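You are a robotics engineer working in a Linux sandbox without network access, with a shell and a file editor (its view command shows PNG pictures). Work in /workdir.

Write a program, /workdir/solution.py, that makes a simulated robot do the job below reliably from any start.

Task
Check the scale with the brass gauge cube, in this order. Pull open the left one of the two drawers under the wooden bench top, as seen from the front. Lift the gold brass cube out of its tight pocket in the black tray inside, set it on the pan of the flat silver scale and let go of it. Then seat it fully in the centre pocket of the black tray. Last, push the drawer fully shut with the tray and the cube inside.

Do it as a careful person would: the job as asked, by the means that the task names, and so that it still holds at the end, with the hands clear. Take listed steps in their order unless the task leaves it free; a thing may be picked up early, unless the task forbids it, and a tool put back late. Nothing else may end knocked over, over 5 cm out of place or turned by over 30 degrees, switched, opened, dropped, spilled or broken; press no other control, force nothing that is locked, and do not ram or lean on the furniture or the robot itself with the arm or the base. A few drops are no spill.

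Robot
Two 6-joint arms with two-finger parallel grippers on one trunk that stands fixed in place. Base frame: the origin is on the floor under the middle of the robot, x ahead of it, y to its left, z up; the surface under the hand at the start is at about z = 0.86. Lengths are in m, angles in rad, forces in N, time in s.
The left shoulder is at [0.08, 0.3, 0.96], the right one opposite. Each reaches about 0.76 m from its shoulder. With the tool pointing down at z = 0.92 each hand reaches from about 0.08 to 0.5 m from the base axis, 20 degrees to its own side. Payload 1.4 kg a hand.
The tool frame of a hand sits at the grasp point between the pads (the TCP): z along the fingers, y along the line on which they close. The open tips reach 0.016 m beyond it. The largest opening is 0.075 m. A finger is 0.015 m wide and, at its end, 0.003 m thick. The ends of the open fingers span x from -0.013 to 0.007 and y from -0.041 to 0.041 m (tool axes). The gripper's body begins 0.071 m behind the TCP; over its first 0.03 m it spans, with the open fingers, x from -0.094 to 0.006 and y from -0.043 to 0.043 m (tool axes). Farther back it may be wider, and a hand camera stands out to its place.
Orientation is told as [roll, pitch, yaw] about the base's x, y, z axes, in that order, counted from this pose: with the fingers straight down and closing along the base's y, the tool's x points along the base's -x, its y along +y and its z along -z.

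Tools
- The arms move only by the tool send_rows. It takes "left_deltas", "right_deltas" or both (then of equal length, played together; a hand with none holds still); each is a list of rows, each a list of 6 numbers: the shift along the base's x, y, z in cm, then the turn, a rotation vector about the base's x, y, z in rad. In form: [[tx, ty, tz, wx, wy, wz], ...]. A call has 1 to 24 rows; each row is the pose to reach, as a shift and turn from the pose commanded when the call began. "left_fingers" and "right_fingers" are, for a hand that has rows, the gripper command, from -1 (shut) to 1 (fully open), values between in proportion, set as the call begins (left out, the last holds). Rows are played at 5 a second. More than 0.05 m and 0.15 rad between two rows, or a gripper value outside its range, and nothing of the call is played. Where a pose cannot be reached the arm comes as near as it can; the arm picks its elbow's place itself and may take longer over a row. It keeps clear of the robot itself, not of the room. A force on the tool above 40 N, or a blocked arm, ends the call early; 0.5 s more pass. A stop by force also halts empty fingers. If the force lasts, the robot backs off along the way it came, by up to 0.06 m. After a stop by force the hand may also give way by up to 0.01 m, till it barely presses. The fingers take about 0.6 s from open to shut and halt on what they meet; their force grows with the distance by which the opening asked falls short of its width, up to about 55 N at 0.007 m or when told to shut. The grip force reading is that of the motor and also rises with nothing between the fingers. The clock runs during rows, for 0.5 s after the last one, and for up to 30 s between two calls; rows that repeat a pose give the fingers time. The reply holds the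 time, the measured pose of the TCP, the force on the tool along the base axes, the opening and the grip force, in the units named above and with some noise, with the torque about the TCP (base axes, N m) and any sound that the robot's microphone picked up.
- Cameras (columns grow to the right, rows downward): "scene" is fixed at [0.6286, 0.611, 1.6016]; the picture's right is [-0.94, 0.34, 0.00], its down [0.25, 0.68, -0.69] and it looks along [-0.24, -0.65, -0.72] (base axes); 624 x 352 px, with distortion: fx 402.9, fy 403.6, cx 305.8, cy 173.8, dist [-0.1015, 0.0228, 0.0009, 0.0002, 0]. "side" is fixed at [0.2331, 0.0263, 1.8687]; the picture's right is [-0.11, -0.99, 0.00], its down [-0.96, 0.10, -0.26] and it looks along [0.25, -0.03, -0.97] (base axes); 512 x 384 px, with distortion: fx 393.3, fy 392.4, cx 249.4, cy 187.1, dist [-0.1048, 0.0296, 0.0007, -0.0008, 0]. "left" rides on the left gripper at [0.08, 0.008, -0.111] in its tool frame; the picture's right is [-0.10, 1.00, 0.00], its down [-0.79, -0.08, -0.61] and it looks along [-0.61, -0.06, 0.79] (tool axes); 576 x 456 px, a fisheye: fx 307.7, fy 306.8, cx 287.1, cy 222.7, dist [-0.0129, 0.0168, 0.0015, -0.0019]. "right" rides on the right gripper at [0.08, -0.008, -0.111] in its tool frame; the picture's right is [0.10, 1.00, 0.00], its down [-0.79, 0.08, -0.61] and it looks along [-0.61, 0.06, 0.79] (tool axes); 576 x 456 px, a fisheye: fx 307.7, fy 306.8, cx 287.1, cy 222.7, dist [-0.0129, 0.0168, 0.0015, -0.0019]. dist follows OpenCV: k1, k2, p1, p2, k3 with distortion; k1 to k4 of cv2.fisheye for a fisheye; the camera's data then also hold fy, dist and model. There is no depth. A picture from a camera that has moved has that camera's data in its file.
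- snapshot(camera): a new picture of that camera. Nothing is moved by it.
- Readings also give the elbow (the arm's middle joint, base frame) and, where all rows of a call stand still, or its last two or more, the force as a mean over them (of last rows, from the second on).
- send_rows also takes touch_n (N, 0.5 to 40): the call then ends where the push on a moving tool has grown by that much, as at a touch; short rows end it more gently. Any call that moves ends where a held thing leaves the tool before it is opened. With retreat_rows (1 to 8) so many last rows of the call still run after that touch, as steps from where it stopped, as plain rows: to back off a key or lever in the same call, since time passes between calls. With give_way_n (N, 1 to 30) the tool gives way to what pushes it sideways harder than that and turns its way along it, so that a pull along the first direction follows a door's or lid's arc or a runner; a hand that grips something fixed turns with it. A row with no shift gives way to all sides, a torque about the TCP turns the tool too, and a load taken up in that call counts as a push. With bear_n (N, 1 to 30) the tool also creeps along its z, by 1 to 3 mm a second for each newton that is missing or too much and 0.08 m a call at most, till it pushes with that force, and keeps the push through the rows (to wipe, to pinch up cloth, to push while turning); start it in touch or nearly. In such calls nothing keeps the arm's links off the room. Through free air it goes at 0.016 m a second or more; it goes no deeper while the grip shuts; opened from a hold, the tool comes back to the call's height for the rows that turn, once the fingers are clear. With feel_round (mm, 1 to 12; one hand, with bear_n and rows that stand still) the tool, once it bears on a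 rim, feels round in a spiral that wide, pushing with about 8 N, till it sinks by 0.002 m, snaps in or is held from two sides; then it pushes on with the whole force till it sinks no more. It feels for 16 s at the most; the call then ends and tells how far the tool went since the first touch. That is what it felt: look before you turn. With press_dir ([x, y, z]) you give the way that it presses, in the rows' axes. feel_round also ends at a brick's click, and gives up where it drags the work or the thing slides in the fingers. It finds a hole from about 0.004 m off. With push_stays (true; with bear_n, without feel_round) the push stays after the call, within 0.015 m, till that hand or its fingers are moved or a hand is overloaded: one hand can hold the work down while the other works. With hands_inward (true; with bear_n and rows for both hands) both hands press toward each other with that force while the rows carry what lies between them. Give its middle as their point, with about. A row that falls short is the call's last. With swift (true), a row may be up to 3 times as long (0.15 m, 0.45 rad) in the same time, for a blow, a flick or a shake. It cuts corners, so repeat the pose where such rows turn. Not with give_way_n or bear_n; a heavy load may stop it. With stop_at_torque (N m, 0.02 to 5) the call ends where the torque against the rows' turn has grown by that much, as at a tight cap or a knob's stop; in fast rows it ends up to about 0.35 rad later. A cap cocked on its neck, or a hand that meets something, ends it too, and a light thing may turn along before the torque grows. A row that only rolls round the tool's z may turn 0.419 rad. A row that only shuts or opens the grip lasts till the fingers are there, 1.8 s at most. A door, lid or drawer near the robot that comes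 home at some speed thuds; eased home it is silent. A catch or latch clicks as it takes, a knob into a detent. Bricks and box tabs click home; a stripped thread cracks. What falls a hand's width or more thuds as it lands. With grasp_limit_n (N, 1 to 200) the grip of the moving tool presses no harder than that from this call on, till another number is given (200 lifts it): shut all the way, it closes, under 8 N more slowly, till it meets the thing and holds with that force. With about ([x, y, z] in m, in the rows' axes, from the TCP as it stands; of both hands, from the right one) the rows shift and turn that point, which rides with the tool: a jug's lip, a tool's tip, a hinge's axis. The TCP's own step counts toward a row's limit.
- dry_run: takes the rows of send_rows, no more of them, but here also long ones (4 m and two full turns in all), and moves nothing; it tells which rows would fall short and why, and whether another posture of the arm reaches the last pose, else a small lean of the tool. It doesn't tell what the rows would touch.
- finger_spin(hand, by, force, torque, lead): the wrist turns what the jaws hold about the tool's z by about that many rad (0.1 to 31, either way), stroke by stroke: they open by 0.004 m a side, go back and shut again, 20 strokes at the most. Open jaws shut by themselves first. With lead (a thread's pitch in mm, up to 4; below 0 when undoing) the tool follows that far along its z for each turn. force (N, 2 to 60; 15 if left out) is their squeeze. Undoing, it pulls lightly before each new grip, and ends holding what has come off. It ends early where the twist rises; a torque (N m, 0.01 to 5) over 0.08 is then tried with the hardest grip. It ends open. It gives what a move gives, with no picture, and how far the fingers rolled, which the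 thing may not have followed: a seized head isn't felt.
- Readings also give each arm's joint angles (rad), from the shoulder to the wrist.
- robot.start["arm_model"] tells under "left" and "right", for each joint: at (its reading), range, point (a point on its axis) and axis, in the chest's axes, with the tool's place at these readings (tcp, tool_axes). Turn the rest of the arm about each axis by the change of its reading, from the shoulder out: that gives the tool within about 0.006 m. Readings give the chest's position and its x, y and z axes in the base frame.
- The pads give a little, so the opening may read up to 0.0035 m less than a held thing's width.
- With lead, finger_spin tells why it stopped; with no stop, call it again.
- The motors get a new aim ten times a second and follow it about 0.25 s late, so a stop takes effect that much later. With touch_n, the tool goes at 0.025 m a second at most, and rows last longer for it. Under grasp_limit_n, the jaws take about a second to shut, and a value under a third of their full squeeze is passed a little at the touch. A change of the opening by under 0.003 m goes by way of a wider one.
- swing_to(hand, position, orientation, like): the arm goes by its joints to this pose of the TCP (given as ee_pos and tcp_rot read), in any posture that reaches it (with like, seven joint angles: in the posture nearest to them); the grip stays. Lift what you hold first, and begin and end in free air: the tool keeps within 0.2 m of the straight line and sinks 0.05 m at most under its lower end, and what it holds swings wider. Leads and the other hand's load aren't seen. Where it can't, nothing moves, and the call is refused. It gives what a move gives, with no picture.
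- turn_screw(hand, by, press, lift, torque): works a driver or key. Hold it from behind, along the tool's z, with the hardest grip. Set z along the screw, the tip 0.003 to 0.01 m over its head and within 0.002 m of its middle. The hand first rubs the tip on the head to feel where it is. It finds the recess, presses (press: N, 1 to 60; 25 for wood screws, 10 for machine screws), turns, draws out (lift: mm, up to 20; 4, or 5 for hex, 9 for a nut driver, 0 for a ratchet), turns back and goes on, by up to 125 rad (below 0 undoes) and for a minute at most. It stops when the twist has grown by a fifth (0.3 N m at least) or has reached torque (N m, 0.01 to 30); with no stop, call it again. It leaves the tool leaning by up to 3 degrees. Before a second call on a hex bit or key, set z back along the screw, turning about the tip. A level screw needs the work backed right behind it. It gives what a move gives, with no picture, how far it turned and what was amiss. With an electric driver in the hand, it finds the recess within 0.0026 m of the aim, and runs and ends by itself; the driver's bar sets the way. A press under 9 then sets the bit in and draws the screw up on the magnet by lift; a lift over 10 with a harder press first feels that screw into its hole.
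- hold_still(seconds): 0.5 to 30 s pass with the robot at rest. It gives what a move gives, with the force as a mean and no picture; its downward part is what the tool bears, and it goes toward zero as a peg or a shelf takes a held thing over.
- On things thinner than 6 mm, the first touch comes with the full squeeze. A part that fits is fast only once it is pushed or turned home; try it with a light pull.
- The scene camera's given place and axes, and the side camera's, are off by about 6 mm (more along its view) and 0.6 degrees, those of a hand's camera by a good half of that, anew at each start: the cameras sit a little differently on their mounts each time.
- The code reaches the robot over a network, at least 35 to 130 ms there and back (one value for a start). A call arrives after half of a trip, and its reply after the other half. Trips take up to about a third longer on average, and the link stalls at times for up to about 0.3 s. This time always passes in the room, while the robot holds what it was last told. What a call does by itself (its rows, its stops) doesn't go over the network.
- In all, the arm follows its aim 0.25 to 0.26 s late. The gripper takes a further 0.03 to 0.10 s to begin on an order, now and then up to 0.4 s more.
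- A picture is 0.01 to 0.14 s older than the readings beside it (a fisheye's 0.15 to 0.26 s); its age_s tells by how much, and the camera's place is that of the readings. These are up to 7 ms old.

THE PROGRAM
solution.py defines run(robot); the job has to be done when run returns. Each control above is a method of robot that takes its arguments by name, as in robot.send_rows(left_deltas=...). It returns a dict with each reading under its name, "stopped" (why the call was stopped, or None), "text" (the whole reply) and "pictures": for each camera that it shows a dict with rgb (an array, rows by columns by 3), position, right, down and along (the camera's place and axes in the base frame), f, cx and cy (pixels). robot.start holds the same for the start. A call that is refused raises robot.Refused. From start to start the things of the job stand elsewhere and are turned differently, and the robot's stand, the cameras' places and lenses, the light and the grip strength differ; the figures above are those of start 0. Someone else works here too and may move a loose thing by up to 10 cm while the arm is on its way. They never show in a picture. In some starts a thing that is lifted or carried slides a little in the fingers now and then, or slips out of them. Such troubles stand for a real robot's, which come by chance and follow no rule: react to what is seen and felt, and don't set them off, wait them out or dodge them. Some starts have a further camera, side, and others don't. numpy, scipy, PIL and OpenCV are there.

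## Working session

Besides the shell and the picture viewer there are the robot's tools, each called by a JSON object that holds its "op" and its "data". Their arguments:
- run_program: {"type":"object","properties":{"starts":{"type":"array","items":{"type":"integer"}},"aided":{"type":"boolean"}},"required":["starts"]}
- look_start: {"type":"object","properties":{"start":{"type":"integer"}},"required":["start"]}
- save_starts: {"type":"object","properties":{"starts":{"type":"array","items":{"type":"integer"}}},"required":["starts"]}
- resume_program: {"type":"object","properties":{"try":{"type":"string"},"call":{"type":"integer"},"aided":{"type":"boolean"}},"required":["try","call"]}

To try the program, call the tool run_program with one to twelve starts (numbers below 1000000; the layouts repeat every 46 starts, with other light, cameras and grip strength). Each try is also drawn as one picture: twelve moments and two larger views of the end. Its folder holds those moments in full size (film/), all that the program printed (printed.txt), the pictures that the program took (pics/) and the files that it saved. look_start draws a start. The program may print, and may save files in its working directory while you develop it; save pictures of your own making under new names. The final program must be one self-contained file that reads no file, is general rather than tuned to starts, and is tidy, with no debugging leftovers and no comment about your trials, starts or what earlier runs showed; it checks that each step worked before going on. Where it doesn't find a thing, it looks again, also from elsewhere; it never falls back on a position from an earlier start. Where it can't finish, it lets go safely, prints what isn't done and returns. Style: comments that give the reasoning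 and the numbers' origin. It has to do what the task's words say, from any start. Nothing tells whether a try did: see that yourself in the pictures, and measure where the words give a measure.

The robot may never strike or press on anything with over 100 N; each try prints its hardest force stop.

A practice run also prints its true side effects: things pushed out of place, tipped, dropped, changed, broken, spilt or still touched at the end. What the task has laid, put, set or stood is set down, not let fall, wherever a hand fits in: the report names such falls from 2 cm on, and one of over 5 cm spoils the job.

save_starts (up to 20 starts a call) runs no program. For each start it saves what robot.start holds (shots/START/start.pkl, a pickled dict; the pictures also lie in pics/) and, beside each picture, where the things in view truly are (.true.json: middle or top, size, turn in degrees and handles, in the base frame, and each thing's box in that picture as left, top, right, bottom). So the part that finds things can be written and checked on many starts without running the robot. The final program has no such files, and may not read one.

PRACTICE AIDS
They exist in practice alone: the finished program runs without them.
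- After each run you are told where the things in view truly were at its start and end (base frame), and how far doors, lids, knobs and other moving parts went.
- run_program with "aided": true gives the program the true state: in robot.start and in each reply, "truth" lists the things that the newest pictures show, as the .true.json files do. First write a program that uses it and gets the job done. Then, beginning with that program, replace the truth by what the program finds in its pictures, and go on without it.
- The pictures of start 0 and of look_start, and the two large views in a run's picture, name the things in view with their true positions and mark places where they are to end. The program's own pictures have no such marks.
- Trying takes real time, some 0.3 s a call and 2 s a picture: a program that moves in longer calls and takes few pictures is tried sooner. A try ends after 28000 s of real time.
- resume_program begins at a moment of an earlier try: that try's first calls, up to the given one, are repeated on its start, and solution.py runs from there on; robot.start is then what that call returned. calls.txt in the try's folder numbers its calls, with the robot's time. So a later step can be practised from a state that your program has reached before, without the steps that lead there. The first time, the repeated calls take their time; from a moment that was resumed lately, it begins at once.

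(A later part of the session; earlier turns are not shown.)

```bash
cd /workdir && cat src/72_transfer.py src/60_motion.py
```

```text
# Carrying the cube.  The arms reach the pan only with the fingers tilted, often further
# than there is room for in the drawer.  A cube set down somewhat aslant rocks flat when
# let go; where that is not enough, it rests on the drawer's floor for a new grip.

TILTS = np.arange(-8, 69, 4) * DEG
WORK_GAP = 0.046                        # 0.01 m to spare on either side of the cube
HOLD = np.array([-0.003, 0.0, 0.006])   # the middle of the pads' ends, in the tool's frame
STAND_OFF = 0.11                        # a hand first looks from here: its reading may be 0.04 m off
POCKET_SLANT = 16 * DEG                 # of the cube, as it enters the pocket corner first
POCKET_ROLL = 11 * DEG
TIP_RISE = 0.011                        # of the fingertips over the cube's foot


def gripping(middle, heading, tilt):
    """Tool places and axes for a grip on a standing cube."""
    R = pointing(heading, tilt)
    below = np.asarray(0.01 * (np.cos(tilt) + abs(np.sin(tilt))))  # lowest tip, from HOLD
    return middle - R @ HOLD + UP * (below[..., None] + TIP_RISE - CUBE / 2), R


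def tipped(cube, slant, side=0):
    """A standing cube's pose, tipped back by slant on one lower edge or, if it is also
    rolled to its left (side 1) or right (-1), on one corner."""
    corner = CUBE / 2 * np.array([-np.sign(slant), side, -1])
    return cube @ pivoted(corner, about(0, -side * POCKET_ROLL) @ about(1, -slant))


def grip_tilt(held):
    """The fingers' tilt at which a cube with this pose in the tool's frame is upright."""
    return np.arctan2(-held.R[0, 2], -held.R[2, 2])


class Sites:
    """Poses (bench frame) at which the cube may stand, with the cost of each, and the
    effort of a grip there by [arm, site, face, tilt]."""

    def __init__(self, room, cubes, costs=0.0, exact=False):
        self.cubes, self.exact = cubes, exact
        self.costs = costs + np.zeros(len(cubes))
        self.headings = np.array([cube.yaw for cube in cubes])[:, None] + np.arange(4) * np.pi / 2
        middles = np.array([cube.p for cube in cubes])[:, None, None]
        P, R = gripping(middles, self.headings[..., None], TILTS)
        self.effort = np.array([np.max([strain(arm, P + back * backing(R), R, WORK_GAP)
                                        for back in (0, 0.035, 0.07, STAND_OFF)], 0)
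                                for arm in room.arms])
        # The more the fingers tilt, the flatter the camera looks and the worse it judges range.
        self.effort += (np.maximum(TILTS, 0) / ((15 if exact else 60) * DEG)) ** 2
        self.effort += 30 * ~room.in_sight(P + R @ EYE + 0.06 * backing(R), middles - CUBE / 2 * UP)

    def setting(self, arm, held):
        """The cost, by [site, face, tilt], of setting down a cube gripped at tilt held."""
        aslant = abs(TILTS - held)
        amiss = (aslant - POCKET_SLANT) / (6.5 * DEG) if self.exact else aslant / (29 * DEG)
        return (self.effort[arm] + self.costs[:, None, None] + 6 * amiss ** 2
                + OUT_OF_THE_QUESTION * (abs(amiss) > 1))

    def taking(self, onward):
        """The cost, by [arm, site, face, tilt], of taking the cube on to one of onward."""
        later = [[min(sites.setting(arm, held).min() for sites in onward) for held in TILTS]
                 for arm in range(2)]
        return self.effort + np.array(later)[:, None, None]

    def leading_to(self, onward):
        self.costs = self.costs + self.taking(onward).min((0, 2, 3))
        return self


def pocket(tray):
    """The pose of a cube seated in the tray's centre pocket."""
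    return tray @ upright(UP * (CUBE / 2 - POCKET_DEPTH))


def resting_sites(room, random):
    """Spots on the drawer's floor, clear of its walls and of the tray."""
    spots = random.uniform([PANEL_BACK - room.opening + 0.06, -DRAWER_HALF_WIDTH + 0.06, 0],
                           [BENCH_EDGE - 0.05, DRAWER_HALF_WIDTH - 0.06, 0], (150, 3))
    spots += UP * (DRAWER_FLOOR + CUBE / 2)
    apart = distance(room.tray.pose.local(spots), TRAY)
    chosen = np.argsort(abs(apart - 0.09) + random.uniform(0, 0.2, len(spots)) + (apart < 0.05))[:60]
    return Sites(room, [upright(spots[i], random.uniform(0, np.pi / 2)) for i in chosen],
                 2.5 + 3 * apart[chosen] + OUT_OF_THE_QUESTION * (apart[chosen] < 0.05))


def destinations(room, weighed):
    """Where the cube may go next, each site priced with all that has to follow it."""
    random = np.random.default_rng(0)
    rests = resting_sites(room, random)
    onward = [Sites(room, [pocket(room.tray.pose)], exact=True)]
    onward.append(copy.copy(rests).leading_to(onward))
    if weighed:
        return onward
    # The cube's middle stays 0.023 m inside the pan's edge, and nearer its middle is better.
    spots = np.array(list(itertools.product((-0.05, -0.035, -0.02, 0), (-0.04, -0.02, 0, 0.02, 0.04),
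                                            np.arange(0, 90, 15) * DEG)))
    pan = Sites(room, [room.scale.pose @ upright(PAN_MIDDLE + [x, y, CUBE / 2], yaw)
                       for x, y, yaw in spots], (spots[:, 0] ** 2 + spots[:, 1] ** 2) / 0.04 ** 2)
    onward = [pan.leading_to(onward)]
    return onward + [rests.leading_to(onward)]


def cheapest(costs):
    return np.unravel_index(np.argmin(costs), costs.shape)

# ---------------------------------------------------------------------------
# Moving
# ---------------------------------------------------------------------------

FULL_GAP = 0.075
SAG = 0.01 * UP  # the tool usually rests so far under its command


class Trouble(Exception):
    """A step did not work out; its caller may look again and retry."""


def backing(R):
    """The way to back off from work: halfway between upward and along the fingers."""
    return unit(UP - R[..., 2])


class Arm:
    """One arm.  Its pose and aim, and the goals of its moves, are in terms of its readings.
    The tool truly lies some millimetres and some degrees off those: the first is taken up
    in where this arm places the bench, and the second in its lean."""

    def __init__(self, robot, side, room):
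        self.robot, self.side, self.room = robot, side, room
        self.bench = upright((2, 0, 0))  # out of reach, until it is found
        self.lean = np.eye(3)
        self.clicks = 0
        self.read(robot.start)
        self.aim = self.pose
        picture = robot.start["pictures"][side]
        self.mount = self.camera_pose(picture).inverse() @ self.pose
        # Folded up at its own side, it is out of the other arm's way.
        self.rest = Pose(np.array([0.24, 0.44 * SIGN[side], 1.1]),
                         pointing(0.65 * SIGN[side], 35 * DEG))
        self.random = np.random.default_rng(0)
        room.arms.append(self)

    @staticmethod
    def camera_pose(picture):
        axes = np.array([picture[name] for name in ("right", "down", "along")], float)
        return Pose(np.array(picture["position"], float), turn(turn_vector(axes.T)))

    def read(self, reply):
        R = Rotation.from_euler("xyz", reply[self.side + "_tcp_rot"]).as_matrix() @ TOOL_DOWN
        self.pose = Pose(np.array(reply[self.side + "_ee_pos"], float), R)
        self.gap = reply[self.side + "_finger_gap"]

    @property
    def joints(self):
        return joints_for(self.side, *self.pose)[0]

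    @property
    def other(self):
        return next(arm for arm in self.room.arms if arm is not self)

    def bounds(self):
        middles, radii = balls(self.side, self.joints, self.gap, self.lean)
        return (middles - radii[:, None]).min(0), (middles + radii[:, None]).max(0)

    @property
    def tool(self):
        """The tool's true pose in the bench's frame."""
        return Pose(self.bench.local(self.pose.p), (self.lean @ self.bench.R).T @ self.pose.R)

    def reading(self, tool):
        """What the readings say when the tool has this pose in the bench's frame."""
        return Pose(self.bench.place(tool.p), self.lean @ self.bench.R @ tool.R)

    def adopt(self, tool):
        """Take the tool to have this pose in the bench's frame just now."""
        self.bench = self.bench.shifted(self.pose.p - self.bench.place(tool.p))
        self.lean = self.pose.R @ (self.bench.R @ tool.R).T

    def look(self):
        """A picture from the hand, told in the bench's frame."""
        time.sleep(0.4)  # a picture is up to 0.26 s old, and the arm has only just stopped
        picture = self.robot.snapshot(camera=self.side)["pictures"][self.side]
        self.pose = self.camera_pose(picture) @ self.mount
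        view = View(picture, self.pose, self.gap)
        view.refer_to(self.pose @ self.tool.inverse())
        return view

    def within_reach(self, pose):
        joints, room = joints_for(self.side, *pose)
        if room > 0.02:
            return pose
        straighter = max(JOINT_LOW[2] + 0.02 - joints[2], 0)
        joints = joints - straighter / 2 * np.array([0, 1, 0, 1, 0, 0])
        return Pose(*chain(self.side, np.clip(joints, JOINT_LOW + 0.02, JOINT_HIGH - 0.02))[:2])

    def follow(self, poses, gap=None, **options):
        """Play poses, five a second.  Tells whether the arm got through them."""
        if gap is not None:
            options[self.side + "_fingers"] = float(np.clip(2 * gap / FULL_GAP - 1, -1, 1))
        for first in range(0, len(poses), 24):
            part = poses[first:first + 24]
            rows = [np.r_[100 * (p - self.aim.p), turn_vector(R @ self.aim.R.T)].tolist()
                    for p, R in part]
            try:
                reply = self.robot.send_rows(**{self.side + "_deltas": rows}, **options)
            except self.robot.Refused as refusal:
                raise Trouble(f"a move was refused ({refusal})") from None
            self.read(reply)
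            self.clicks += "click" in reply["text"]
            if reply["stopped"] or "out of reach" in reply["text"]:
                self.aim = self.pose  # the command now lies about where the tool got to
                return False
            self.aim = part[-1]
        return True

    def line(self, *goals, step=0.02, **options):
        """Command straight ways through goals, in rows of at most step (m) and 0.12 rad."""
        poses = [self.aim]
        for goal in map(self.within_reach, goals):
            start = poses[-1]
            shift, spin = goal.p - start.p, turn_vector(goal.R @ start.R.T)
            count = 1 + int(max(np.linalg.norm(shift) / step, np.linalg.norm(spin) / 0.12))
            poses += [Pose(start.p + share * shift, turn(share * spin) @ start.R)
                      for share in np.arange(1, count + 1) / count]
        return self.follow(poses[1:], **options)

    def grip(self, gap, rows=4, **options):
        self.follow([self.aim] * rows, gap, **options)

    def press(self, way, force, within=0.1):
        """Creep along way, by this much at most, until a catch clicks, or the tool stands still
        and bears on something with this much more force than before."""
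        start, clicks = self.pose.p, self.clicks
        while (self.pose.p - start) @ way < within:
            before = self.pose.p
            self.follow([self.aim] * 6, bear_n=force, press_dir=way.tolist())
            self.aim = self.pose
            if (self.pose.p - before) @ way < 0.0015 or self.clicks > clicks:
                return
        raise Trouble(f"the {self.side} hand met nothing where it pressed")

    def withdraw(self, by):
        self.nudge(self.pose.shifted(by * backing(self.pose.R)))

    def lift(self, by):
        """Rise by about so much.  The first centimetres of command may only undo the joints'
        friction, and a straight move would come out crooked, so the shoulder alone does it."""
        goal, lever = self.pose.p[2] + by, np.linalg.norm((self.pose.p - SHOULDER[self.side])[:2])
        for _ in range(7):
            if self.pose.p[2] < goal - 0.002:
                joints = joints_for(self.side, *self.aim)[0]
                joints[1] -= max(goal - self.pose.p[2], 0.006) / lever
                if not self.line(Pose(*chain(self.side, joints)[:2]), step=0.005):
                    raise Trouble(f"the {self.side} hand was stopped as it rose")

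    def nudge(self, goal, step=0.01, **options):
        """Move by what is missing to goal.  Friction and sag hold the tool off its command;
        that lead is kept, within 0.022 m and 0.1 rad of the usual, which also bounds any push."""
        lead, twist = self.aim.p - self.pose.p - SAG, turn_vector(self.aim.R @ self.pose.R.T)
        lead *= min(1, 0.022 / max(np.linalg.norm(lead), 1e-9))
        twist *= min(1, 0.1 / max(np.linalg.norm(twist), 1e-9))
        return self.line(Pose(goal.p + SAG + lead, turn(twist) @ goal.R), step=step, **options)

    def haul(self, goal):
        """Draw a load on to goal, letting the command lead by as much as that takes, and
        then ease off, so that the hand does not spring away when it lets go."""
        for _ in range(2):
            missing = goal - self.pose.p
            if np.linalg.norm(missing) < 0.005 or not self.line(self.aim.shifted(missing)):
                break
        self.line(self.aim.shifted((self.pose.p - self.aim.p) * [0.7, 0.7, 0]))

    def settle(self, goal, tolerance=0.002, rounds=3, **options):
        for _ in range(rounds):
            if not self.nudge(goal, **options):
                return False
            if np.linalg.norm(goal.p - self.pose.p) < tolerance:
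                break
        return True

    def route(self, goal, gap, loaded):
        """Joint angles at the corners of a short way to goal that keeps off the obstacles:
        two corners between its ends are drawn at random, ever nearer the best so far."""
        start, (end, room) = joints_for(self.side, *self.aim)[0], joints_for(self.side, *goal)
        if room < -0.4:
            raise Trouble(f"a place is out of the {self.side} arm's reach")
        end = joints_for(self.side, *self.within_reach(goal))[0]
        best = np.linspace(start, end, 4)
        for spread in (0, 0.5, 0.3, 0.2, 0.1, 0.05):
            ways = np.tile(best, (150 if spread else 1, 1, 1))
            ways[1:, 1:3] = np.clip(ways[1:, 1:3] + spread * (
                self.random.normal(size=(len(ways) - 1, 1, 6))
                + 0.6 * self.random.normal(size=(len(ways) - 1, 2, 6))),
                JOINT_LOW + 0.1, JOINT_HIGH - 0.1)
            joints = np.concatenate([np.linspace(ways[:, i], ways[:, i + 1], 12, axis=1)
                                     for i in range(3)], 1)
            P = chain(self.side, joints)[0]
            steps = (np.linalg.norm(np.diff(P, axis=1), axis=-1)
                     + 0.1 * np.linalg.norm(np.diff(joints, axis=1), axis=-1))
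            middles, radii = balls(self.side, joints, gap, self.lean)
            clear = np.minimum(self.room.clearance(self, joints, gap),
                               (distance(middles, [self.other.bounds()]) - radii).min(-1))
            # The readings may be 0.02 m off, so coming within 0.05 m begins to cost.
            toll = 1 + (np.maximum(0.05 - clear, 0) / 0.01) ** 2 + 200 * (clear < 0)
            if loaded:  # carry low, over a surface, and rather not over the other cubes
                load = self.bench.local(P)
                beside = distance(self.room.tray.pose.local(load) * [1, 1, 0], TRAY)
                toll += (300 * self.room.overhang(load) + 10 * np.maximum(P[..., 2] - SCALE_TOP, 0)
                         + 50 * np.clip(0.03 - beside, 0, 0.04))
            choice = np.argmin(np.sum(steps * (toll[:, 1:] + toll[:, :-1]), 1))
            best, clear = ways[choice], clear[choice]
            if not spread and not loaded and clear.min() > 0.045:
                break
        if clear.min() < min(clear[0], clear[-1], 0.015) - 0.01:
            raise Trouble(f"the {self.side} arm finds no free way")
        return best

    def swing(self, corners_, step, gap=None):
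        """Go through joint angles in rows of at most step (m) and 0.13 rad."""
        fine = np.vstack([np.linspace(a, b, 200) for a, b in zip(corners_, corners_[1:])])
        P, R, _ = chain(self.side, fine)
        turns = np.linalg.norm(turn_vector(R[1:] @ np.swapaxes(R[:-1], 1, 2)), axis=-1)
        rows = np.cumsum(np.maximum(np.linalg.norm(np.diff(P, axis=0), axis=-1) / step,
                                    turns / 0.13))
        picks = np.searchsorted(rows, np.linspace(0, rows[-1], int(rows[-1]) + 2)[1:-1]) + 1
        return self.follow([Pose(P[i], R[i]) for i in [*picks, -1]], gap)

    def travel(self, goal, gap=None, loaded=False):
        """Go to goal round the obstacles."""
        if np.linalg.norm(self.aim.p - self.pose.p) > 0.02:
            self.aim = self.pose  # pressing has moved the command by an untold amount
        for _ in range(3):
            way = self.route(goal, max(self.gap, gap or 0), loaded)
            if self.swing(way, 0.025 if loaded else 0.04, gap):
                return
            if loaded and self.gap < CUBE / 2:
                raise Trouble("the cube has slipped out of the fingers")
        raise Trouble(f"the {self.side} arm was stopped on its way")

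    @property
    def parked(self):
        return np.linalg.norm(self.aim.p - self.rest.p) < 0.02

    def park(self):
        if not self.parked:
            self.travel(self.rest)
```

```bash
cd /workdir && cat src/20_world.py src/30_vision.py src/35_finding.py
```

```text
# ---------------------------------------------------------------------------
# Sizes of the things (m).  Where they stand is always found in the pictures.
# ---------------------------------------------------------------------------

# The bench's frame lies on the floor under the middle of the shut left handle:
# x runs into the bench, y to the left as seen from the front.
BENCH_TOP, SLAB_BOTTOM = 0.86, 0.825
BENCH_EDGE = -0.016                     # the top overhangs the handle by this much
BENCH_LEFT_END = 0.446
HANDLE_HEIGHT, HANDLE_LENGTH = 0.758, 0.128
PANEL_FRONT, PANEL_BACK = 0.037, 0.055  # the two faces of the drawer's front panel
PANEL_BOTTOM, PANEL_TOP = 0.70, 0.815
RAIL_FRONT, RAIL_BOTTOM = 0.067, 0.68   # the frame's rail under the drawers
DRAWER_HALF_WIDTH = 0.33                # to the inner faces of its side walls
DRAWER_FLOOR, WALL_TOP = 0.707, 0.795
DRAWER_TRAVEL = 0.445

CUBE, CUBE_ROUNDING = 0.025, 0.001
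CUBE_DARK_RIM = 0.0003                  # so much of its rounded edges does not show as gold
# The tray's frame lies in the middle of its top face; it has 3 x 3 pockets.
TRAY_SIDE, TRAY_THICKNESS = 0.136, 0.011
POCKET_PITCH, POCKET_SIDE, POCKET_DEPTH = 0.042, 0.028, 0.003
TRAY_TOP = DRAWER_FLOOR + TRAY_THICKNESS
# The scale's frame lies in the middle of its top face, with x away from the display.
SCALE_SIZE, SCALE_TOP, SCALE_PLATE = (0.22, 0.17), 0.878, 0.004
PAN_MIDDLE, PAN_SIZE = np.array([0.018, 0.0, 0.0]), np.array([0.146, 0.14])


# ---------------------------------------------------------------------------
# Pictures
# ---------------------------------------------------------------------------

# The corners of one finger in the tool's frame, with y counted from its pad.
FINGER = np.array([[0.007, 0, 0.016], [-0.013, 0, 0.016], [0.007, 0.003, 0.016],
                   [-0.013, 0.003, 0.016], [0.007, 0.022, -0.045], [-0.032, 0, -0.014],
                   [0.007, 0, -0.058], [0.007, 0.022, -0.058], [-0.09, 0, -0.038],
                   [-0.09, 0.022, -0.038]])


class View:
    """One picture, with the place of its camera and of the tool that carries that.  These
    start out as the robot reckons them; for a fixed camera the base stands for the tool."""

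    def __init__(self, picture, tool=ORIGIN, gap=None):
        self.tool = tool
        self.eye = np.array(picture["position"], float)
        self.axes = np.array([picture[name] for name in ("right", "down", "along")], float)
        self.focal = np.array([picture["f"], picture.get("fy", picture["f"])])
        self.middle = np.array([picture["cx"], picture["cy"]])
        self.dist = np.r_[picture.get("dist", []), np.zeros(5)][:5]
        self.fisheye = picture.get("model") == "fisheye"
        rgb = cv2.GaussianBlur(picture["rgb"].astype(np.float32), (0, 0), 0.6)
        self.free = np.pad(np.ones((rgb.shape[0] - 6, rgb.shape[1] - 6), np.float32), 3)
        if self.fisheye:  # the lens leaves the picture's corners black
            rows, columns = np.indices(self.free.shape)
            self.free[np.hypot(columns - self.middle[0], rows - self.middle[1]) > 315] = 0
        # Over a quarter of any picture is grey (gripper, drawer, floor): that shows its cast.
        red, _, blue = rgb[self.free > 0].T + 1
        cast = np.sqrt(np.percentile(red / blue, 25))
        self.rgb = rgb * np.float32([1 / cast, 1, cast])
        red, green, blue = np.moveaxis(self.rgb, -1, 0)
        # Shadows scale a picture, so edges are weighed by ratios: the log of the
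        # brightness, and the share of red over blue (0 for grey, 0.2 for wood).
        self.light = np.log((red + green + blue) / 3 + 8)
        self.warmth = (red - blue) / (red + blue + 16)
        self.wood = np.log(np.maximum(red - blue, 0) + 25)
        self.whole = self.free.copy()
        if gap is not None:
            for side in (1, -1):
                self.hide(tool.place((FINGER + [0, gap / 2, 0]) * [1, side, 1]))
            self.hide(tool.place(corners((-0.094, -0.06, -0.11), (0.007, 0.06, -0.055))))

    def refer_to(self, frame):
        """From now on, tell this view in another frame (which is given in the present one)."""
        self.eye, self.axes = frame.local(self.eye), self.axes @ frame.R
        self.tool = frame.inverse() @ self.tool

    def project(self, points):
        x, y, z = np.moveaxis((np.asarray(points, float) - self.eye) @ self.axes.T, -1, 0)
        k = self.dist
        if self.fisheye:
            radius = np.maximum(np.hypot(x, y), 1e-9)
            angle = np.arctan2(radius, z)
            s = angle * (1 + np.polyval([k[3], k[2], k[1], k[0], 0], angle ** 2)) / radius
            flat, ahead = np.stack([x * s, y * s], -1), angle < 1.7
        else:
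            x, y = x / np.maximum(z, 1e-3), y / np.maximum(z, 1e-3)
            r2 = x * x + y * y
            s = 1 + np.polyval([k[4], k[1], k[0], 0], r2)
            flat = np.stack([x * s + 2 * k[2] * x * y + k[3] * (r2 + 2 * x * x),
                             y * s + 2 * k[3] * x * y + k[2] * (r2 + 2 * y * y)], -1)
            ahead = (z > 0.01) & (r2 < 2.5)
        return np.where(ahead[..., None], flat * self.focal + self.middle, -1000.0)

    def ray(self, pixel):
        K = np.array([[self.focal[0], 0, self.middle[0]], [0, self.focal[1], self.middle[1]],
                      [0, 0, 1]])
        pixel = np.array(pixel, float).reshape(1, 1, 2)
        flat = (cv2.fisheye.undistortPoints(pixel, K, self.dist[:4]) if self.fisheye
                else cv2.undistortPoints(pixel, K, self.dist))
        return unit(np.r_[flat.ravel(), 1] @ self.axes)

    def covers(self, points):
        return sample(self.whole, self.project(np.atleast_2d(points))).min() > 0

    def hide(self, solid, rim=6):
        """Mark what lies behind a convex solid as unusable; the rim (px) allows for
        the camera's seat on its mount."""
        mix = np.linspace(0, 1, 6)[:, None, None, None]  # a fisheye bends the edges
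        pixels = self.project(mix * solid + (1 - mix) * solid[:, None]).reshape(-1, 2)
        pixels = pixels[pixels[:, 0] > -1000].round().astype(np.int32)
        if len(pixels):
            hull = cv2.convexHull(pixels)
            cv2.fillConvexPoly(self.free, hull, 0)
            cv2.polylines(self.free, [hull], True, 0, 2 * rim + 1)


def sample(image, pixels):
    """The image's values at an array of (column, row) pairs; zero outside it."""
    grid = np.asarray(pixels, np.float32).reshape(len(pixels), -1, 2)
    values = cv2.remap(image, grid, None, cv2.INTER_LINEAR)
    return values.reshape(pixels.shape[:-1] + image.shape[2:])


def find_rectangle(view, image, step, size, guess, span, yaws, cell=0.002):
    """Search the level plane through guess for a rectangle that is lower in image than its
    surroundings, by about step.  Gives its pose and the share of its outline that shows."""
    half = np.round(np.array(size) / 2 / cell).astype(int)
    strip, count = 4, int(span / cell)
    x, y = [np.arange(-n, n + 1) * cell for n in half + count + strip]
    grid = np.stack(np.broadcast_arrays(x[:, None], y, 0.0), -1)
    best = (guess, 0.0)
    for yaw in yaws:
        frame = upright(guess.p, guess.yaw + yaw)
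        pixels = view.project(frame.place(grid))
        values, free = sample(image, pixels), sample(view.free, pixels)
        score = 0
        for axis, side in itertools.product((0, 1), (1, -1)):
            out, back = (np.roll(values, -s * side * strip // 2, axis) for s in (1, -1))
            rise = np.clip((out - back) / step, -0.5, 1)
            rise *= np.roll(free, strip // 2, axis) * np.roll(free, -strip // 2, axis)
            length = 2 * half[1 - axis] + 1
            along = cv2.blur(rise, (length, 3) if axis == 0 else (3, length))
            score = score + np.roll(along, -side * half[axis], axis) / 4
        inner = tuple(slice(n + strip, -n - strip) for n in half)
        at = np.unravel_index(np.argmax(score[inner]), score[inner].shape)
        if score[inner][at] > best[1]:
            best = (Pose(frame.place(grid[inner][at]), frame.R), float(score[inner][at]))
    return best


def edge(start, end, rising, step, count, layer=0):
    """Rows of (point, direction, the way in which the image rises across it, usual rise,
    layer of the image in which it shows)."""
    start, end = np.array(start, float), np.array(end, float)
    points = start + (np.arange(count)[:, None] + 0.5) / count * (end - start)
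    return np.c_[points, np.tile(np.r_[unit(end - start), rising, step, layer], (count, 1))]


def edge_profiles(view, image, usable, edges, pose, reach):
    """For each edge point in view: how clear an edge (0 to 1) lies at each half pixel across
    it, out to reach, and how many pixels it moves across by a shift and a turn of the model."""
    points, usual, layers = edges[:, :3], edges[:, 9:10], edges[:, 10].astype(int)
    pixels = view.project(pose.place(points))
    jacobian = 1e4 * (view.project(pose.place(points[:, None] + 1e-4 * np.eye(3))) - pixels[:, None])
    along, rising = (np.einsum("nk,nkp->np", edges[:, k:k + 3], jacobian) for k in (3, 6))
    along = unit(along)
    across = unit(rising - along * np.sum(rising * along, -1, keepdims=True))
    line = pixels[:, None] + np.arange(-reach - 1, reach + 1.01, 0.5)[:, None] * across[:, None]
    profile = sample(image, line + along[:, None]) + sample(image, line - along[:, None])
    profile = np.atleast_3d(profile)[np.arange(len(edges)), :, layers]
    free = sample(usable, line) > 0.99
    rise = np.maximum(profile[:, 4:] - profile[:, :-4], 0) * free[:, 4:] * free[:, :-4] / 2
    seen, slopes = free[:, 2 * reach + 2], np.einsum("nkp,np->nk", jacobian, across)
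    # The ratio keeps a harsh edge from outweighing faint ones, and leaves each peak in place.
    return np.float32(rise / (rise + usual / 2))[seen], np.c_[slopes, np.cross(points, slopes)][seen]


def fit_edges(view, image, edges_from, guess, shift, lean, reach, usable=None):
    """Move a model from guess until its edges lie on the picture's.  shift and lean say how
    far off the guess may be, per axis of the model, and reach how far that is in pixels.
    A swarm of poses is scattered ever less widely over ever less blurred edges, and the best
    are kept.  Gives the pose and its support, the share of its edge points that show."""
    spread = np.r_[np.broadcast_to(shift, 3), np.broadcast_to(lean, 3)]
    random, swarm = np.random.default_rng(0), np.zeros((40, 6))
    for blur in np.geomspace(reach / 4, 0.15, 18):
        change = swarm[0]
        pose = guess @ Pose(change[:3], turn(change[3:]))
        clear, slopes = edge_profiles(view, image, view.free if usable is None else usable,
                                      edges_from(pose.local(view.eye)), pose, reach)
        if len(clear) < 15:
            return guess, 0.0
        width = 2 * int(blur) + 1
        table = cv2.blur(cv2.dilate(clear, np.ones((1, width))), (width, 1))
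        scatter = np.linalg.inv(slopes.T @ slopes / len(slopes) / blur ** 2 + np.diag(spread ** -2.0))
        steps = random.multivariate_normal(np.zeros(6), scatter, (20, 40))
        swarm = (swarm + steps * np.linspace(0, 1.5, 20)[:, None, None]).reshape(-1, 6)
        columns = 2 * ((swarm - change) @ slopes.T + reach)
        scores = sample(table, np.stack(np.broadcast_arrays(columns, np.arange(len(clear))), -1)).mean(1)
        swarm = swarm[np.argsort(0.002 * np.sum((swarm / spread) ** 2, 1) - scores)[:40]]
    change = swarm.mean(0)
    return guess @ Pose(change[:3], turn(change[3:])), float(np.mean(clear[:, 2 * reach] > 0.4))


def slide_edges(view, image, edges, shifts, yaws=(0.0,), width=0.002, pivot=None):
    """Try a model at each shift, and at each yaw about pivot or the tool.  Gives the pose at which
    its edges show best, and how well, from 0 to 1; edges mostly out of view count for less."""
    best = (ORIGIN, 0.0)
    for yaw in yaws:
        frame = pivoted(view.tool.p if pivot is None else pivot, about(2, yaw))
        points = edges[:, :3] + shifts[:, None]
        high, low = (view.project(frame.place(points + sign * width * edges[:, 6:9]))
                     for sign in (1, -1))
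        seen = sample(view.free, high) * sample(view.free, low)
        rise = np.tanh((sample(image, high) - sample(image, low)) / edges[:, 9])
        scores = np.sum(rise * seen, 1) / np.maximum(seen.sum(1), len(edges) / 3)
        if scores.max() > best[1]:
            best = (frame @ upright(shifts[np.argmax(scores)]), float(scores.max()))
    return best


SIDES = [(np.array([x, y, 0.0]), np.array([-y, x, 0.0]))
         for x, y in ((1, 0), (0, 1), (-1, 0), (0, -1))]  # (outward, along) of a square


def tray_outline(eye):
    """The dark tray against the lighter floor.  Its sides and its pockets' walls are darker
    still, so each that faces the eye, and is at least a pixel wide, gives two edges."""
    edges, half = [], TRAY_SIDE / 2
    for out, along in SIDES:
        edges.append(edge(out * half - along * half, out * half + along * half,
                          -out if eye @ out > half else out, 0.15, 20))
        walls = [(out * half, half, TRAY_THICKNESS, 0, 20)] + [
            (POCKET_PITCH * np.array([row, column, 0]) - out * POCKET_SIDE / 2,
             POCKET_SIDE * 0.45, POCKET_DEPTH, 1, 4) for row in (-1, 0, 1) for column in (-1, 0, 1)]
        for top, reach, height, with_rim, count in walls:
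            if height * (eye - top) @ out / np.sum((eye - top) ** 2) > with_rim / 300:
                edges += [edge(middle - along * reach, middle + along * reach, rising, 0.15, count)
                          for middle, rising in ((top - height * UP, out), (top, -out))[:1 + with_rim]]
    return np.vstack(edges)


def scale_outline(eye):
    """The grey plate against the wood, without its rounded corners."""
    edges, half = [], np.r_[np.array(SCALE_SIZE) / 2, 0]
    for out, along in SIDES:
        middle = out * half - UP * SCALE_PLATE * (eye @ out > abs(out @ half))
        reach = along * (abs(along @ half) - 0.02)
        edges.append(edge(middle - reach, middle + reach, out, 0.05, 24))
    return np.vstack(edges)


def gold_patches(view):
    """Middles and areas (px) of the patches that have the colour of brass: both red and
    green far above blue.  On this measure wood stays under 0.22 and brass is over 0.35."""
    red, green, blue = np.moveaxis(view.rgb, -1, 0)
    gold = (np.minimum(red, 1.1 * green) - blue) / (red + blue + 16) * (red > 0.97 * green)
    count, labels, stats, _ = cv2.connectedComponentsWithStats((gold > 0.27).astype(np.uint8))
    patches = []
    for label in np.flatnonzero(stats[1:, cv2.CC_STAT_AREA] >= 12) + 1:
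        # A glint bleaches part of a face, so take the patch's convex hull.
        hull = cv2.convexHull(cv2.findNonZero((labels == label).astype(np.uint8)))
        moments = cv2.moments(hull)
        if moments["m00"] > 0:
            patches.append((np.array([moments["m10"], moments["m01"]]) / moments["m00"],
                            moments["m00"] + cv2.arcLength(hull, True) / 2))
    return patches


def fit_cube(view, guess, shift, lean):
    """Fit the cube's outline, and the creases between its faces, to the picture."""
    red, green, blue = np.moveaxis(view.rgb, -1, 0)
    radius = np.linalg.norm(view.project(guess.p + CUBE * view.axes[0]) - view.project(guess.p))
    angles = np.linspace(0, 2 * np.pi, 60)
    ring = view.project(guess.p) + 1.1 * radius * np.c_[np.cos(angles), np.sin(angles)]
    # Linear in the colours, so that blur does not shift its edges, and at most zero on the
    # background.  A face that mirrors a lamp turns white, and counts by its brightness.
    warmth = max(np.percentile(sample(view.warmth, ring), 85), 0.1)
    gold = np.maximum(red - blue - warmth * (red + blue),
                      0.6 * (green - 1.6 * np.percentile(sample(green, ring), 80)))
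    normals = np.vstack([np.eye(3), -np.eye(3)])
    top = np.argmax(normals @ guess.R[2])

    def cube_edges(eye):
        facing = np.sum(unit(eye - normals * CUBE / 2) * normals, 1)
        edges = []
        for a, b in itertools.permutations(range(6), 2):
            along, out = np.cross(normals[a], normals[b]), normals[a] + normals[b]
            if facing[a] < 0 or not along.any():
                continue
            axis, half = out * (CUBE / 2 - CUBE_ROUNDING - CUBE_DARK_RIM), along * CUBE * 0.42
            if facing[b] < 0:
                sideways = unit(np.cross(eye - axis, along))
                middle = axis + CUBE_ROUNDING * sideways * np.sign(sideways @ out)
                edges.append(edge(middle - half, middle + half, -out, 12, 8))
            elif a == top and min(facing[a], facing[b]) > 0.2:
                # The lamps glint along the top's rounded edges, above the duller sides.
                middle = out * (CUBE / 2 - CUBE_DARK_RIM)
                edges.append(edge(middle - half, middle + half, normals[a] - normals[b], 30, 8, 1))
        return np.vstack(edges)

    return fit_edges(view, np.dstack([gold, green]), cube_edges, guess, shift, lean,
                     int(0.4 * radius) + 3, view.whole)


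# ---------------------------------------------------------------------------
# Finding the things.  Poses go in and come out in the frame that the view is told in.
# ---------------------------------------------------------------------------

def find_flat(view, image, step, size, outline, guess, span):
    """Fit a flat thing that lies at guess, or within span of it: (pose, support)."""
    # A hand's camera is up to some centimetres and degrees off its reckoned pose.
    starts = [guess] + [find_rectangle(view, image, step, size, guess.shifted(rise * UP), span,
                                       np.arange(-40, 46, 10) * DEG, max(size) / 70)[0]
                        for rise in (-0.025, 0, 0.025) if span]
    reach = int(np.clip(0.025 * view.focal[0] / np.linalg.norm(guess.p - view.eye), 8, 48))
    fits = [fit_edges(view, image, outline, start, 0.015 if span else 0.008, 3 * DEG, reach)
            for start in starts]

    def merit(fit):
        """Other lines may match too, but as a rule at a wrong height, aslant, or elsewhere."""
        shift, axes = guess.inverse() @ fit[0]
        return (fit[1] - 4 * abs(shift[2]) - np.linalg.norm(axes[:2, 2])
                - 0.12 * (np.linalg.norm(shift[:2]) > 0.025))

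    return max(fits, key=merit)


def find_tray(view, guess, span):
    """The cubes in it hide up to a third of its edges."""
    pose, support = find_flat(view, view.light, 0.25, [TRAY_SIDE] * 2, tray_outline, guess, span)
    return pose if support > 0.6 else None


def find_scale(view, guess, span):
    """Other things on the bench may match three of its sides, so nearly all must show."""
    # Blue things are cooler than the wood too, and must not pass for the grey plate.
    image = np.where(cv2.erode(view.warmth, np.ones((5, 5))) < -0.18, np.float32(0.3), view.warmth)
    pose, support = find_flat(view, image, 0.12, SCALE_SIZE, scale_outline, guess, span)
    return pose if support > 0.85 else None


def find_cube(view, guess, span, lean, yaws=(0,)):
    """Look for the cube within span of guess, and turned from it by about lean, per axis,
    around one of yaws (degrees).  Its range comes from its apparent size, to about 2 %."""
    best, up = (None, 0.6), guess.R[:, 2]
    for pixel, area in gold_patches(view):
        ray = view.ray(pixel)
        way = up if ray @ up < -0.3 else ray  # a flat view cannot be ranged by the height
        reach = (guess.p - view.eye) @ way / (ray @ way)
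        middle = view.eye + reach * ray
        face = (view.focal[0] * CUBE / reach) ** 2
        if reach < 0 or np.linalg.norm(middle - guess.p) > span or not 0.15 < area / face < 3:
            continue
        for yaw in yaws:
            cube, support = fit_cube(view, Pose(middle, guess.R @ about(2, yaw * DEG)),
                                     0.06 * reach, lean)
            # Other yellow things fit only at a range that puts them at the wrong height.
            if support > best[1] and abs((cube.p - guess.p) @ up) < 0.04:
                best = (cube, support)
    return best[0]


def is_seated(views, place):
    """Whether the cube sits flat in the pocket, where its pose would be place, by views from
    two sides.  With one edge on the rim it would lean by at least 7 degrees; it can lie flat
    on the rim only if it is far off the pocket, or turned by over 10 degrees."""
    ways, leans = [], []
    for view in views:
        cube = find_cube(view, place, 0.025, 6 * DEG)
        if cube is None:
            return False
        sight = unit(cube.p - view.eye)
        if (np.linalg.norm(np.cross(cube.p - place.p, sight)) > 0.004
                or abs(wrapped(cube.yaw - place.yaw, np.pi / 2)) > 9 * DEG):
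            return False
        # A lean across the line of sight shows to a degree, one along it only to three; and
        # since the rim hides its foot, the cube seems to lean toward the camera by 1.5 degrees.
        along = unit(sight * [1, 1, 0])
        ways += [along / 3, np.cross(UP, along)]
        leans += [way @ (cube.R[:, 2] + 1.5 * DEG * along) for way in ways[-2:]]
    return np.linalg.norm(np.linalg.lstsq(ways, leans, rcond=None)[0]) < 3.8 * DEG


def squared(pose, like):
    """The one of a square thing's four poses that is turned least from like."""
    quarters = np.round((like.inverse() @ pose).yaw / (np.pi / 2))
    return Pose(pose.p, pose.R @ about(2, -quarters * np.pi / 2))


# Finding the bench.  Each of these refers the view to the bench's frame, as far as it can.

SHIFTS = np.arange(-0.04, 0.041, 0.002)[:, None]


def register_level(view, seen, height):
    """By a thing that was seen with this pose, but is known to lie level at this height."""
    level = pivoted(view.tool.p, seen.R @ about(2, -seen.yaw))
    view.refer_to(level @ upright((level.local(seen.p)[2] - height) * UP))


def register_top(view, least):
    """By the front edge of the wooden top, if at least this share of it shows."""
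    height = SLAB_BOTTOM if view.eye[0] < BENCH_EDGE else BENCH_TOP
    slab = edge((BENCH_EDGE, -0.4, height), (BENCH_EDGE, 0.4, height), (1, 0, 1), 0.08, 80)
    pose, score = slide_edges(view, view.warmth, slab, SHIFTS * FORWARD,
                              np.arange(-5, 5.1, 0.5) * DEG)
    if score > least:
        view.refer_to(pose)


def register_walls(view, opening):
    """By the open drawer's side walls, whose inner faces are darker than their tops and the floor."""
    front, walls = PANEL_BACK - opening + 0.03, []
    for side in (1, -1):
        y = side * DRAWER_HALF_WIDTH
        walls += [edge((front, y, WALL_TOP), (-0.04, y, WALL_TOP), (0, side, 0), 0.1, 30),
                  edge((front, y, DRAWER_FLOOR), (-0.04, y, DRAWER_FLOOR), (0, -side, 0), 0.1, 30)]
    pose, score = slide_edges(view, view.light, np.vstack(walls), SHIFTS * LEFTWARD)
    if score > 0.4:
        view.refer_to(pose)
```

```bash
cd /workdir && cat src/10_geometry.py src/50_room.py src/90_run.py; cat tools/slides.py tools/slide.py tools/mkexp.py tools/resume.py; cat /tmp/x1.py
```

```text
import copy
import itertools
import time
from typing import NamedTuple

import cv2
import numpy as np
from scipy.spatial.transform import Rotation

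# ---------------------------------------------------------------------------
# Poses
# ---------------------------------------------------------------------------

DEG = np.pi / 180
FORWARD, LEFTWARD, UP = np.eye(3)
TOOL_DOWN = np.diag([-1.0, 1.0, -1.0])  # the tool's axes at roll = pitch = yaw = 0


def about(axis, angle):
    """Rotation matrices about axis 0, 1 or 2, for one angle or an array of them."""
    angle = np.asarray(angle, float)
    i, j = (axis + 1) % 3, (axis + 2) % 3
    R = np.zeros(angle.shape + (3, 3))
    R[..., axis, axis] = 1
    R[..., i, i] = R[..., j, j] = np.cos(angle)
    R[..., j, i] = np.sin(angle)
    R[..., i, j] = -np.sin(angle)
    return R


def turn(vector):
    return Rotation.from_rotvec(np.array(vector, float)).as_matrix()


def turn_vector(R):
    return Rotation.from_matrix(R).as_rotvec()


def unit(vectors):
    return vectors / np.maximum(np.linalg.norm(vectors, axis=-1, keepdims=True), 1e-12)


def wrapped(angle, period=2 * np.pi):
    return (angle + period / 2) % period - period / 2


class Pose(NamedTuple):
    """A frame: its origin p, and its axes as the columns of R."""
    p: np.ndarray
    R: np.ndarray

    def place(self, points):
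        return np.asarray(points, float) @ self.R.T + self.p

    def local(self, points):
        return (np.asarray(points, float) - self.p) @ self.R

    def __matmul__(self, other):
        return Pose(self.place(other.p), self.R @ other.R)

    def inverse(self):
        return Pose(-self.p @ self.R, self.R.T)

    def shifted(self, by):
        return Pose(self.p + by, self.R)

    @property
    def yaw(self):
        return np.arctan2(self.R[1, 0] - self.R[0, 1], self.R[0, 0] + self.R[1, 1])


def upright(p, yaw=0.0):
    return Pose(np.array(p, float), about(2, yaw))


ORIGIN = upright((0, 0, 0))


def pivoted(point, R):
    """The motion that turns by R about this point."""
    return Pose(point - R @ point, R)


def pointing(yaw, tilt):
    """Tool axes with the fingers tilted from straight down toward the heading yaw.
    The jaws close level, and the hand's camera hangs on the side opposite the heading."""
    return about(2, yaw) @ about(1, -np.asarray(tilt)) @ TOOL_DOWN


def corners(low, high):
    return np.array(list(itertools.product(*zip(low, high))), float)


# ---------------------------------------------------------------------------
# Obstacles
# ---------------------------------------------------------------------------

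# Boxes as (low corner, high corner).  The robot's own: shoulder beam, column and mast.
BEAM_FRONT = 0.167
TRUNK = [((-0.07, -0.425, 0.81), (BEAM_FRONT, 0.425, 0.89)),
         ((-0.07, -0.07, 0), (0.07, 0.07, 0.81)), ((-0.06, -0.03, 0.89), (0.0, 0.03, 2.0))]
# The bench: its top, what is under it, the second drawer's handle, and the tall
# instruments along its back.
BENCH = [((BENCH_EDGE, -1.2, SLAB_BOTTOM), (0.8, BENCH_LEFT_END, BENCH_TOP)),
         ((PANEL_FRONT, -1.2, 0), (0.8, BENCH_LEFT_END, SLAB_BOTTOM)),
         ((-0.006, -0.78, 0.745), (PANEL_FRONT, -0.64, 0.77)),
         ((0.28, -1.2, BENCH_TOP), (0.8, BENCH_LEFT_END, 1.4))]
DRAWER = [((PANEL_FRONT, -0.35, PANEL_BOTTOM), (PANEL_BACK, 0.35, PANEL_TOP)),
          ((PANEL_BACK, -0.34, PANEL_BOTTOM), (0.55, -DRAWER_HALF_WIDTH, WALL_TOP)),
          ((PANEL_BACK, DRAWER_HALF_WIDTH, PANEL_BOTTOM), (0.55, 0.34, WALL_TOP)),
          ((PANEL_BACK, -0.34, PANEL_BOTTOM), (0.55, 0.34, DRAWER_FLOOR))]
HANDLE = [((-0.006, -0.07, 0.745), (PANEL_FRONT, 0.07, 0.77))]
# The tray is as high as the cubes in it, and the scale as its button.
TRAY = [((-TRAY_SIDE / 2, -TRAY_SIDE / 2, -TRAY_THICKNESS),
         (TRAY_SIDE / 2, TRAY_SIDE / 2, CUBE - POCKET_DEPTH))]
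SCALE = [((-SCALE_SIZE[0] / 2, -SCALE_SIZE[1] / 2, BENCH_TOP - SCALE_TOP),
          (SCALE_SIZE[0] / 2, SCALE_SIZE[1] / 2, 0.003))]


def distance(points, boxes):
    """From each point to the nearest box; negative inside one."""
    nearest = np.inf
    for low, high in boxes:
        x, y, z = (np.maximum(a - points[..., i], points[..., i] - b)
                   for i, (a, b) in enumerate(zip(low, high)))
        outside = np.sqrt(np.maximum(x, 0) ** 2 + np.maximum(y, 0) ** 2 + np.maximum(z, 0) ** 2)
        nearest = np.minimum(nearest, outside + np.minimum(np.maximum(np.maximum(x, y), z), 0))
    return nearest


def widest_opening(bench):
    """How far the drawer can come out before its front meets the robot's shoulder beam."""
    out = np.arange(0, DRAWER_TRAVEL - 0.005, 0.005)
    rim = np.linspace((PANEL_FRONT, -0.335, PANEL_TOP), (PANEL_FRONT, 0.335, PANEL_TOP), 15)
    free = bench.place(rim - out[:, None, None] * FORWARD)[..., 0].min(1) > BEAM_FRONT
    return out[max(np.cumprod(free).sum() - 1, 0)]


class Stand:
    """The tray or the scale: a flat thing for the cube to stand on, by which a hand also
    takes its bearings.  Its top, the cube's foot on it and the ground round it are heights."""

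    def __init__(self, name, find, boxes, top, foot, ground):
        self.name, self.find, self.boxes = name, find, boxes
        self.top, self.foot, self.ground = top, foot, ground
        self.pose, self.lost = None, True

    def put(self, pose):
        self.pose, self.lost = upright([*pose.p[:2], self.top], pose.yaw), False

    def footing(self, point):
        """The height at which a cube at this point stands."""
        on_it = self.pose is not None and distance(self.pose.local(point) * [1, 1, 0], self.boxes) < 0
        return self.foot if on_it else self.ground


class Room:
    """What is known of the workplace.  Places of things are kept in the bench's frame."""

    def __init__(self):
        self.opening = 0.0
        self.tray = Stand("tray", find_tray, TRAY, TRAY_TOP, TRAY_TOP - POCKET_DEPTH, DRAWER_FLOOR)
        self.scale = Stand("scale", find_scale, SCALE, SCALE_TOP, SCALE_TOP, BENCH_TOP)
        self.cube = None
        self.arms = []

    def stand_near(self, point):
        return self.scale if point[2] > SLAB_BOTTOM else self.tray

    def slide_to(self, opening):
        """Note a new opening of the drawer; what lies in it goes along."""
        by, self.opening = (self.opening - opening) * FORWARD, opening
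        if self.tray.pose is not None:
            self.tray.pose = self.tray.pose.shifted(by)
        if self.cube is not None and self.cube.p[2] < SLAB_BOTTOM:
            self.cube = self.cube.shifted(by)

    def clearance(self, arm, joints, gap, working=False, opening=None):
        """The least distance of the arm from anything, for each set of joint angles.
        At work, the fingertips may touch, and the fingers may go between the cubes."""
        middles, radii = balls(arm.side, joints, gap, arm.lean)
        on_bench = arm.bench.local(middles)
        opening = np.asarray(self.opening if opening is None else opening)
        in_drawer = on_bench + opening[..., None, None] * FORWARD
        # The controller keeps a centimetre or so from the trunk by itself.
        found = [distance(middles, TRUNK) - 0.01, distance(on_bench, BENCH + self.clutter()),
                 distance(in_drawer, DRAWER)]
        fine = [distance(in_drawer, HANDLE)]
        for stand, group in ((self.tray, fine), (self.scale, found)):
            if stand.pose is not None:
                group.append(distance(stand.pose.local(on_bench), stand.boxes))
        found = np.min(found, 0)
        first = FINGERS if working else 0
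        found[..., first:] = np.minimum(found, np.min(fine, 0))[..., first:]
        return (found - radii)[..., TIPS if working else 0:].min(-1)

    def clutter(self):
        """Hand tools up to 0.09 m high may lie on the top, except right beside the scale."""
        spans = [(-1.2, BENCH_LEFT_END)]
        if self.scale.pose is not None:
            middle = self.scale.pose.p[1]
            spans = [(-1.2, middle - 0.22), (middle + 0.33, BENCH_LEFT_END)]
        return [((0.0, low, BENCH_TOP), (0.8, high, BENCH_TOP + 0.09)) for low, high in spans]

    def in_sight(self, eye, points):
        """Whether points show from eye, past the drawer's rim and the edge of the top."""
        def at(height):
            share = (height - points[..., 2:]) / np.maximum((eye - points)[..., 2:], 1e-3)
            return points + np.clip(share, 0, 1) * (eye - points)

        return (points[..., 2] > SLAB_BOTTOM) | (
            (at(PANEL_TOP)[..., 0] > PANEL_BACK - self.opening)
            & (abs(at(WALL_TOP)[..., 1]) < DRAWER_HALF_WIDTH)
            & (np.maximum(at(SLAB_BOTTOM), at(BENCH_TOP))[..., 0] < BENCH_EDGE))

    def open_spots(self):
        """Places all over the drawer's floor and the front of the top, 0.04 m apart."""
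        return np.array(
            [(x, y, DRAWER_FLOOR) for x in np.arange(PANEL_BACK - self.opening + 0.02, 0.08, 0.04)
             for y in np.arange(-0.3, 0.31, 0.04)]
            + [(x, y, BENCH_TOP) for x in np.arange(0, 0.25, 0.04)
               for y in np.arange(-0.5, 0.31, 0.04)])

    def overhang(self, points):
        """How far points lie outside the ground plan of the open drawer and the top behind it."""
        side = DRAWER_HALF_WIDTH - 0.04
        plan = [((PANEL_BACK - self.opening + 0.04, -side, 0), (0.8, side, 2)),
                ((BENCH_EDGE + 0.04, -1.2, 0), (0.8, side, 2))]
        return np.maximum(distance(points, plan), 0)


def run(robot):
    job = Job(robot)
    steps = [("open the left drawer", job.open_drawer, 4),
             ("set the cube on the scale", lambda: job.move_cube(weighed=False), 12),
             ("seat the cube in the centre pocket", lambda: job.move_cube(weighed=True), 16),
             ("shut the drawer", job.shut_drawer, 3)]
    try:
        while steps:
            job.persist(*steps[0][1:])
            print(f"Done: {steps.pop(0)[0]}.")
    except Trouble as trouble:
        print(f"Not done, since {trouble}: " + "; ".join(step[0] for step in steps) + ".")
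    try:
        job.let_go()
    except Trouble as trouble:
        print(f"The arms are not folded away: {trouble}.")
import sys
exec(open('/workdir/tools/lib.py').read())
import glob
for run in sys.argv[1:]:
  for path in sorted(glob.glob(f'/workdir/runs/{run}*')):
    L=load(path.split('/')[-1]); seq=[]
    for tag,sd,n,kw,r in L:
        t=T(r) if 'truth' in r else {}
        c,q=t.get('brass cube'),t.get('black sample tray middle centre pocket')
        if not(c and q): continue
        Q=upright(q['top'],(q['yaw']+90)*DEG); p=(Q.local(c['centre'])*1000).round().astype(int)
        if tag.startswith('press<land<seat'): seq=[(p,c.get('tilt'),Q)]
        elif seq and 'release' not in tag: seq.append((p,c.get('tilt'),Q))
        elif seq and tag.startswith('withdraw<release'):
            s=lambda p:','.join(map(str,p))
            print(path.split('/')[-1].replace('start',''),n,sd[0],'land',s(seq[0][0]),f't{seq[0][1]}','end',s(seq[-1][0]),f't{seq[-1][1]}','drag',s((seq[0][2].local(seq[-1][2].p)[:2]*1000).round().astype(int)),'final',s(p),'OK' if p[2]<13 else 'BAD',len(seq)-1); seq=[]
import sys
exec(open('/workdir/tools/lib.py').read())
L=load(sys.argv[1]); a,b=int(sys.argv[2]),int(sys.argv[3]); t0=None
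for tag,sd,n,kw,r in L:
    if a<=n<=b:
        t=T(r) if 'truth' in r else {}
        c,q=t.get('brass cube'),t.get('black sample tray middle centre pocket')
        if c and q:
            Q=upright(q['top'],(q['yaw']+90)*DEG); t0=t0 or Q
            print(n,tag.split('<')[0],'cube',(Q.local(c['centre'])*1000).round(1),'yaw',round(wrapped(c['yaw']-q['yaw'],90)),'tilt',c.get('tilt'),'tray',(t0.local(Q.p)*1000).round(1),q['yaw'])
        else: print(n,tag.split('<')[0],list(r.get('pictures',{})),len(t))
# usage: mkexp.py RUN CALL body.py  -> solution.py for resume_program
import sys,subprocess
exec(open('/workdir/tools/lib.py').read())
run,call,body=sys.argv[1],int(sys.argv[2]),sys.argv[3]
L=load(run); d=T(L[0][4])['left inspection bench drawer']
h=np.array(d['handles'][0] if not isinstance(d['handles'][0],dict) else d['handles'][0]['centre'],float); a=np.array(d['axis'],float)
known={}; side=None
for x in L:
    if x[2]<=call:
        known.update(T(x[-1])); side=x[1] if x[1] in SIGN else side
subprocess.run(['sh','tools/exp.sh',body,f"SIDE={side!r}; BENCH_=upright([{h[0]},{h[1]},0],{np.arctan2(-a[1],-a[0])}); OPEN={known['left inspection bench drawer']['now']}"])
print(side,known['left inspection bench drawer']['now'])

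# experiment helper: rebuild a Job from the truth in a resumed try
def restore(robot,side,bench,opening,holding=True):
    r=robot.hold_still(seconds=0.5); pics={}
    for sd in SIGN:
        s=robot.snapshot(camera=sd); pics.update(s['pictures'])
        if sd==side: TT=things(s)
    r=dict(r); r['pictures']=pics; robot.start=r
    job=Job(robot); arm=job.arms[list(SIGN).index(side)]
    for a in job.arms: a.bench=bench
    job.room.opening=opening
    q=TT['black sample tray middle centre pocket']
    job.room.tray.put(bench.inverse()@upright(q['top'],(q['yaw']+90)*DEG))
    job.room.scale.put(upright((.124,-.184,0)))
    v=arm.look(); seen=find_tray(v,job.room.tray.pose,0.14); v.refer_to(squared(seen,job.room.tray.pose)@job.room.tray.pose.inverse()); arm.adopt(v.tool)
    c=TT['brass cube']; heading=np.arctan2(*(-v.tool.R[:,1][[0,1]]*[-1,1]))
    heading=np.arctan2(v.tool.R[1,1],v.tool.R[0,1])-np.pi/2
    cube=upright(bench.local(c['centre']),heading)
    if holding:
        h=v.tool.inverse()@cube; job.holder,job.held=arm,Pose(h.p,pointing(0,grip_tilt(h)).T)
    place=squared(pocket(job.room.tray.pose),cube)
    return job,arm,place
def tell(job,arm,place,tag=''):
    v,_=job.take_bearings(arm,place.p); r=LOG[-1][4]; q=things(r).get('black sample tray middle centre pocket',{})
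    _print(tag,true_rel(r)[15:],'tray',q.get('top'),q.get('yaw'),'est',mm(place.local((v.tool@job.held).p)) if job.holder else '')
    return v
def _run(robot):
    job,arm,place=restore(robot,SIDE,BENCH_,OPEN)
    job.room.tray.lost=False
    for i in range(N):
        try:
            if job.holder is None:
                job.find_missing(); job.pick(True)
            ok=job.set_down(True)
            _print(i,ok,'tilt',round(grip_tilt(job.held)/DEG),true_rel(LOG[-2][4] if LOG[-2][4].get('pictures') else LOG[-1][4]),job.room.cube and job.seated(),LAST['black sample tray middle centre pocket']['top'])
        except Trouble as t:
            _print('setback',t); job.get_clear()
```

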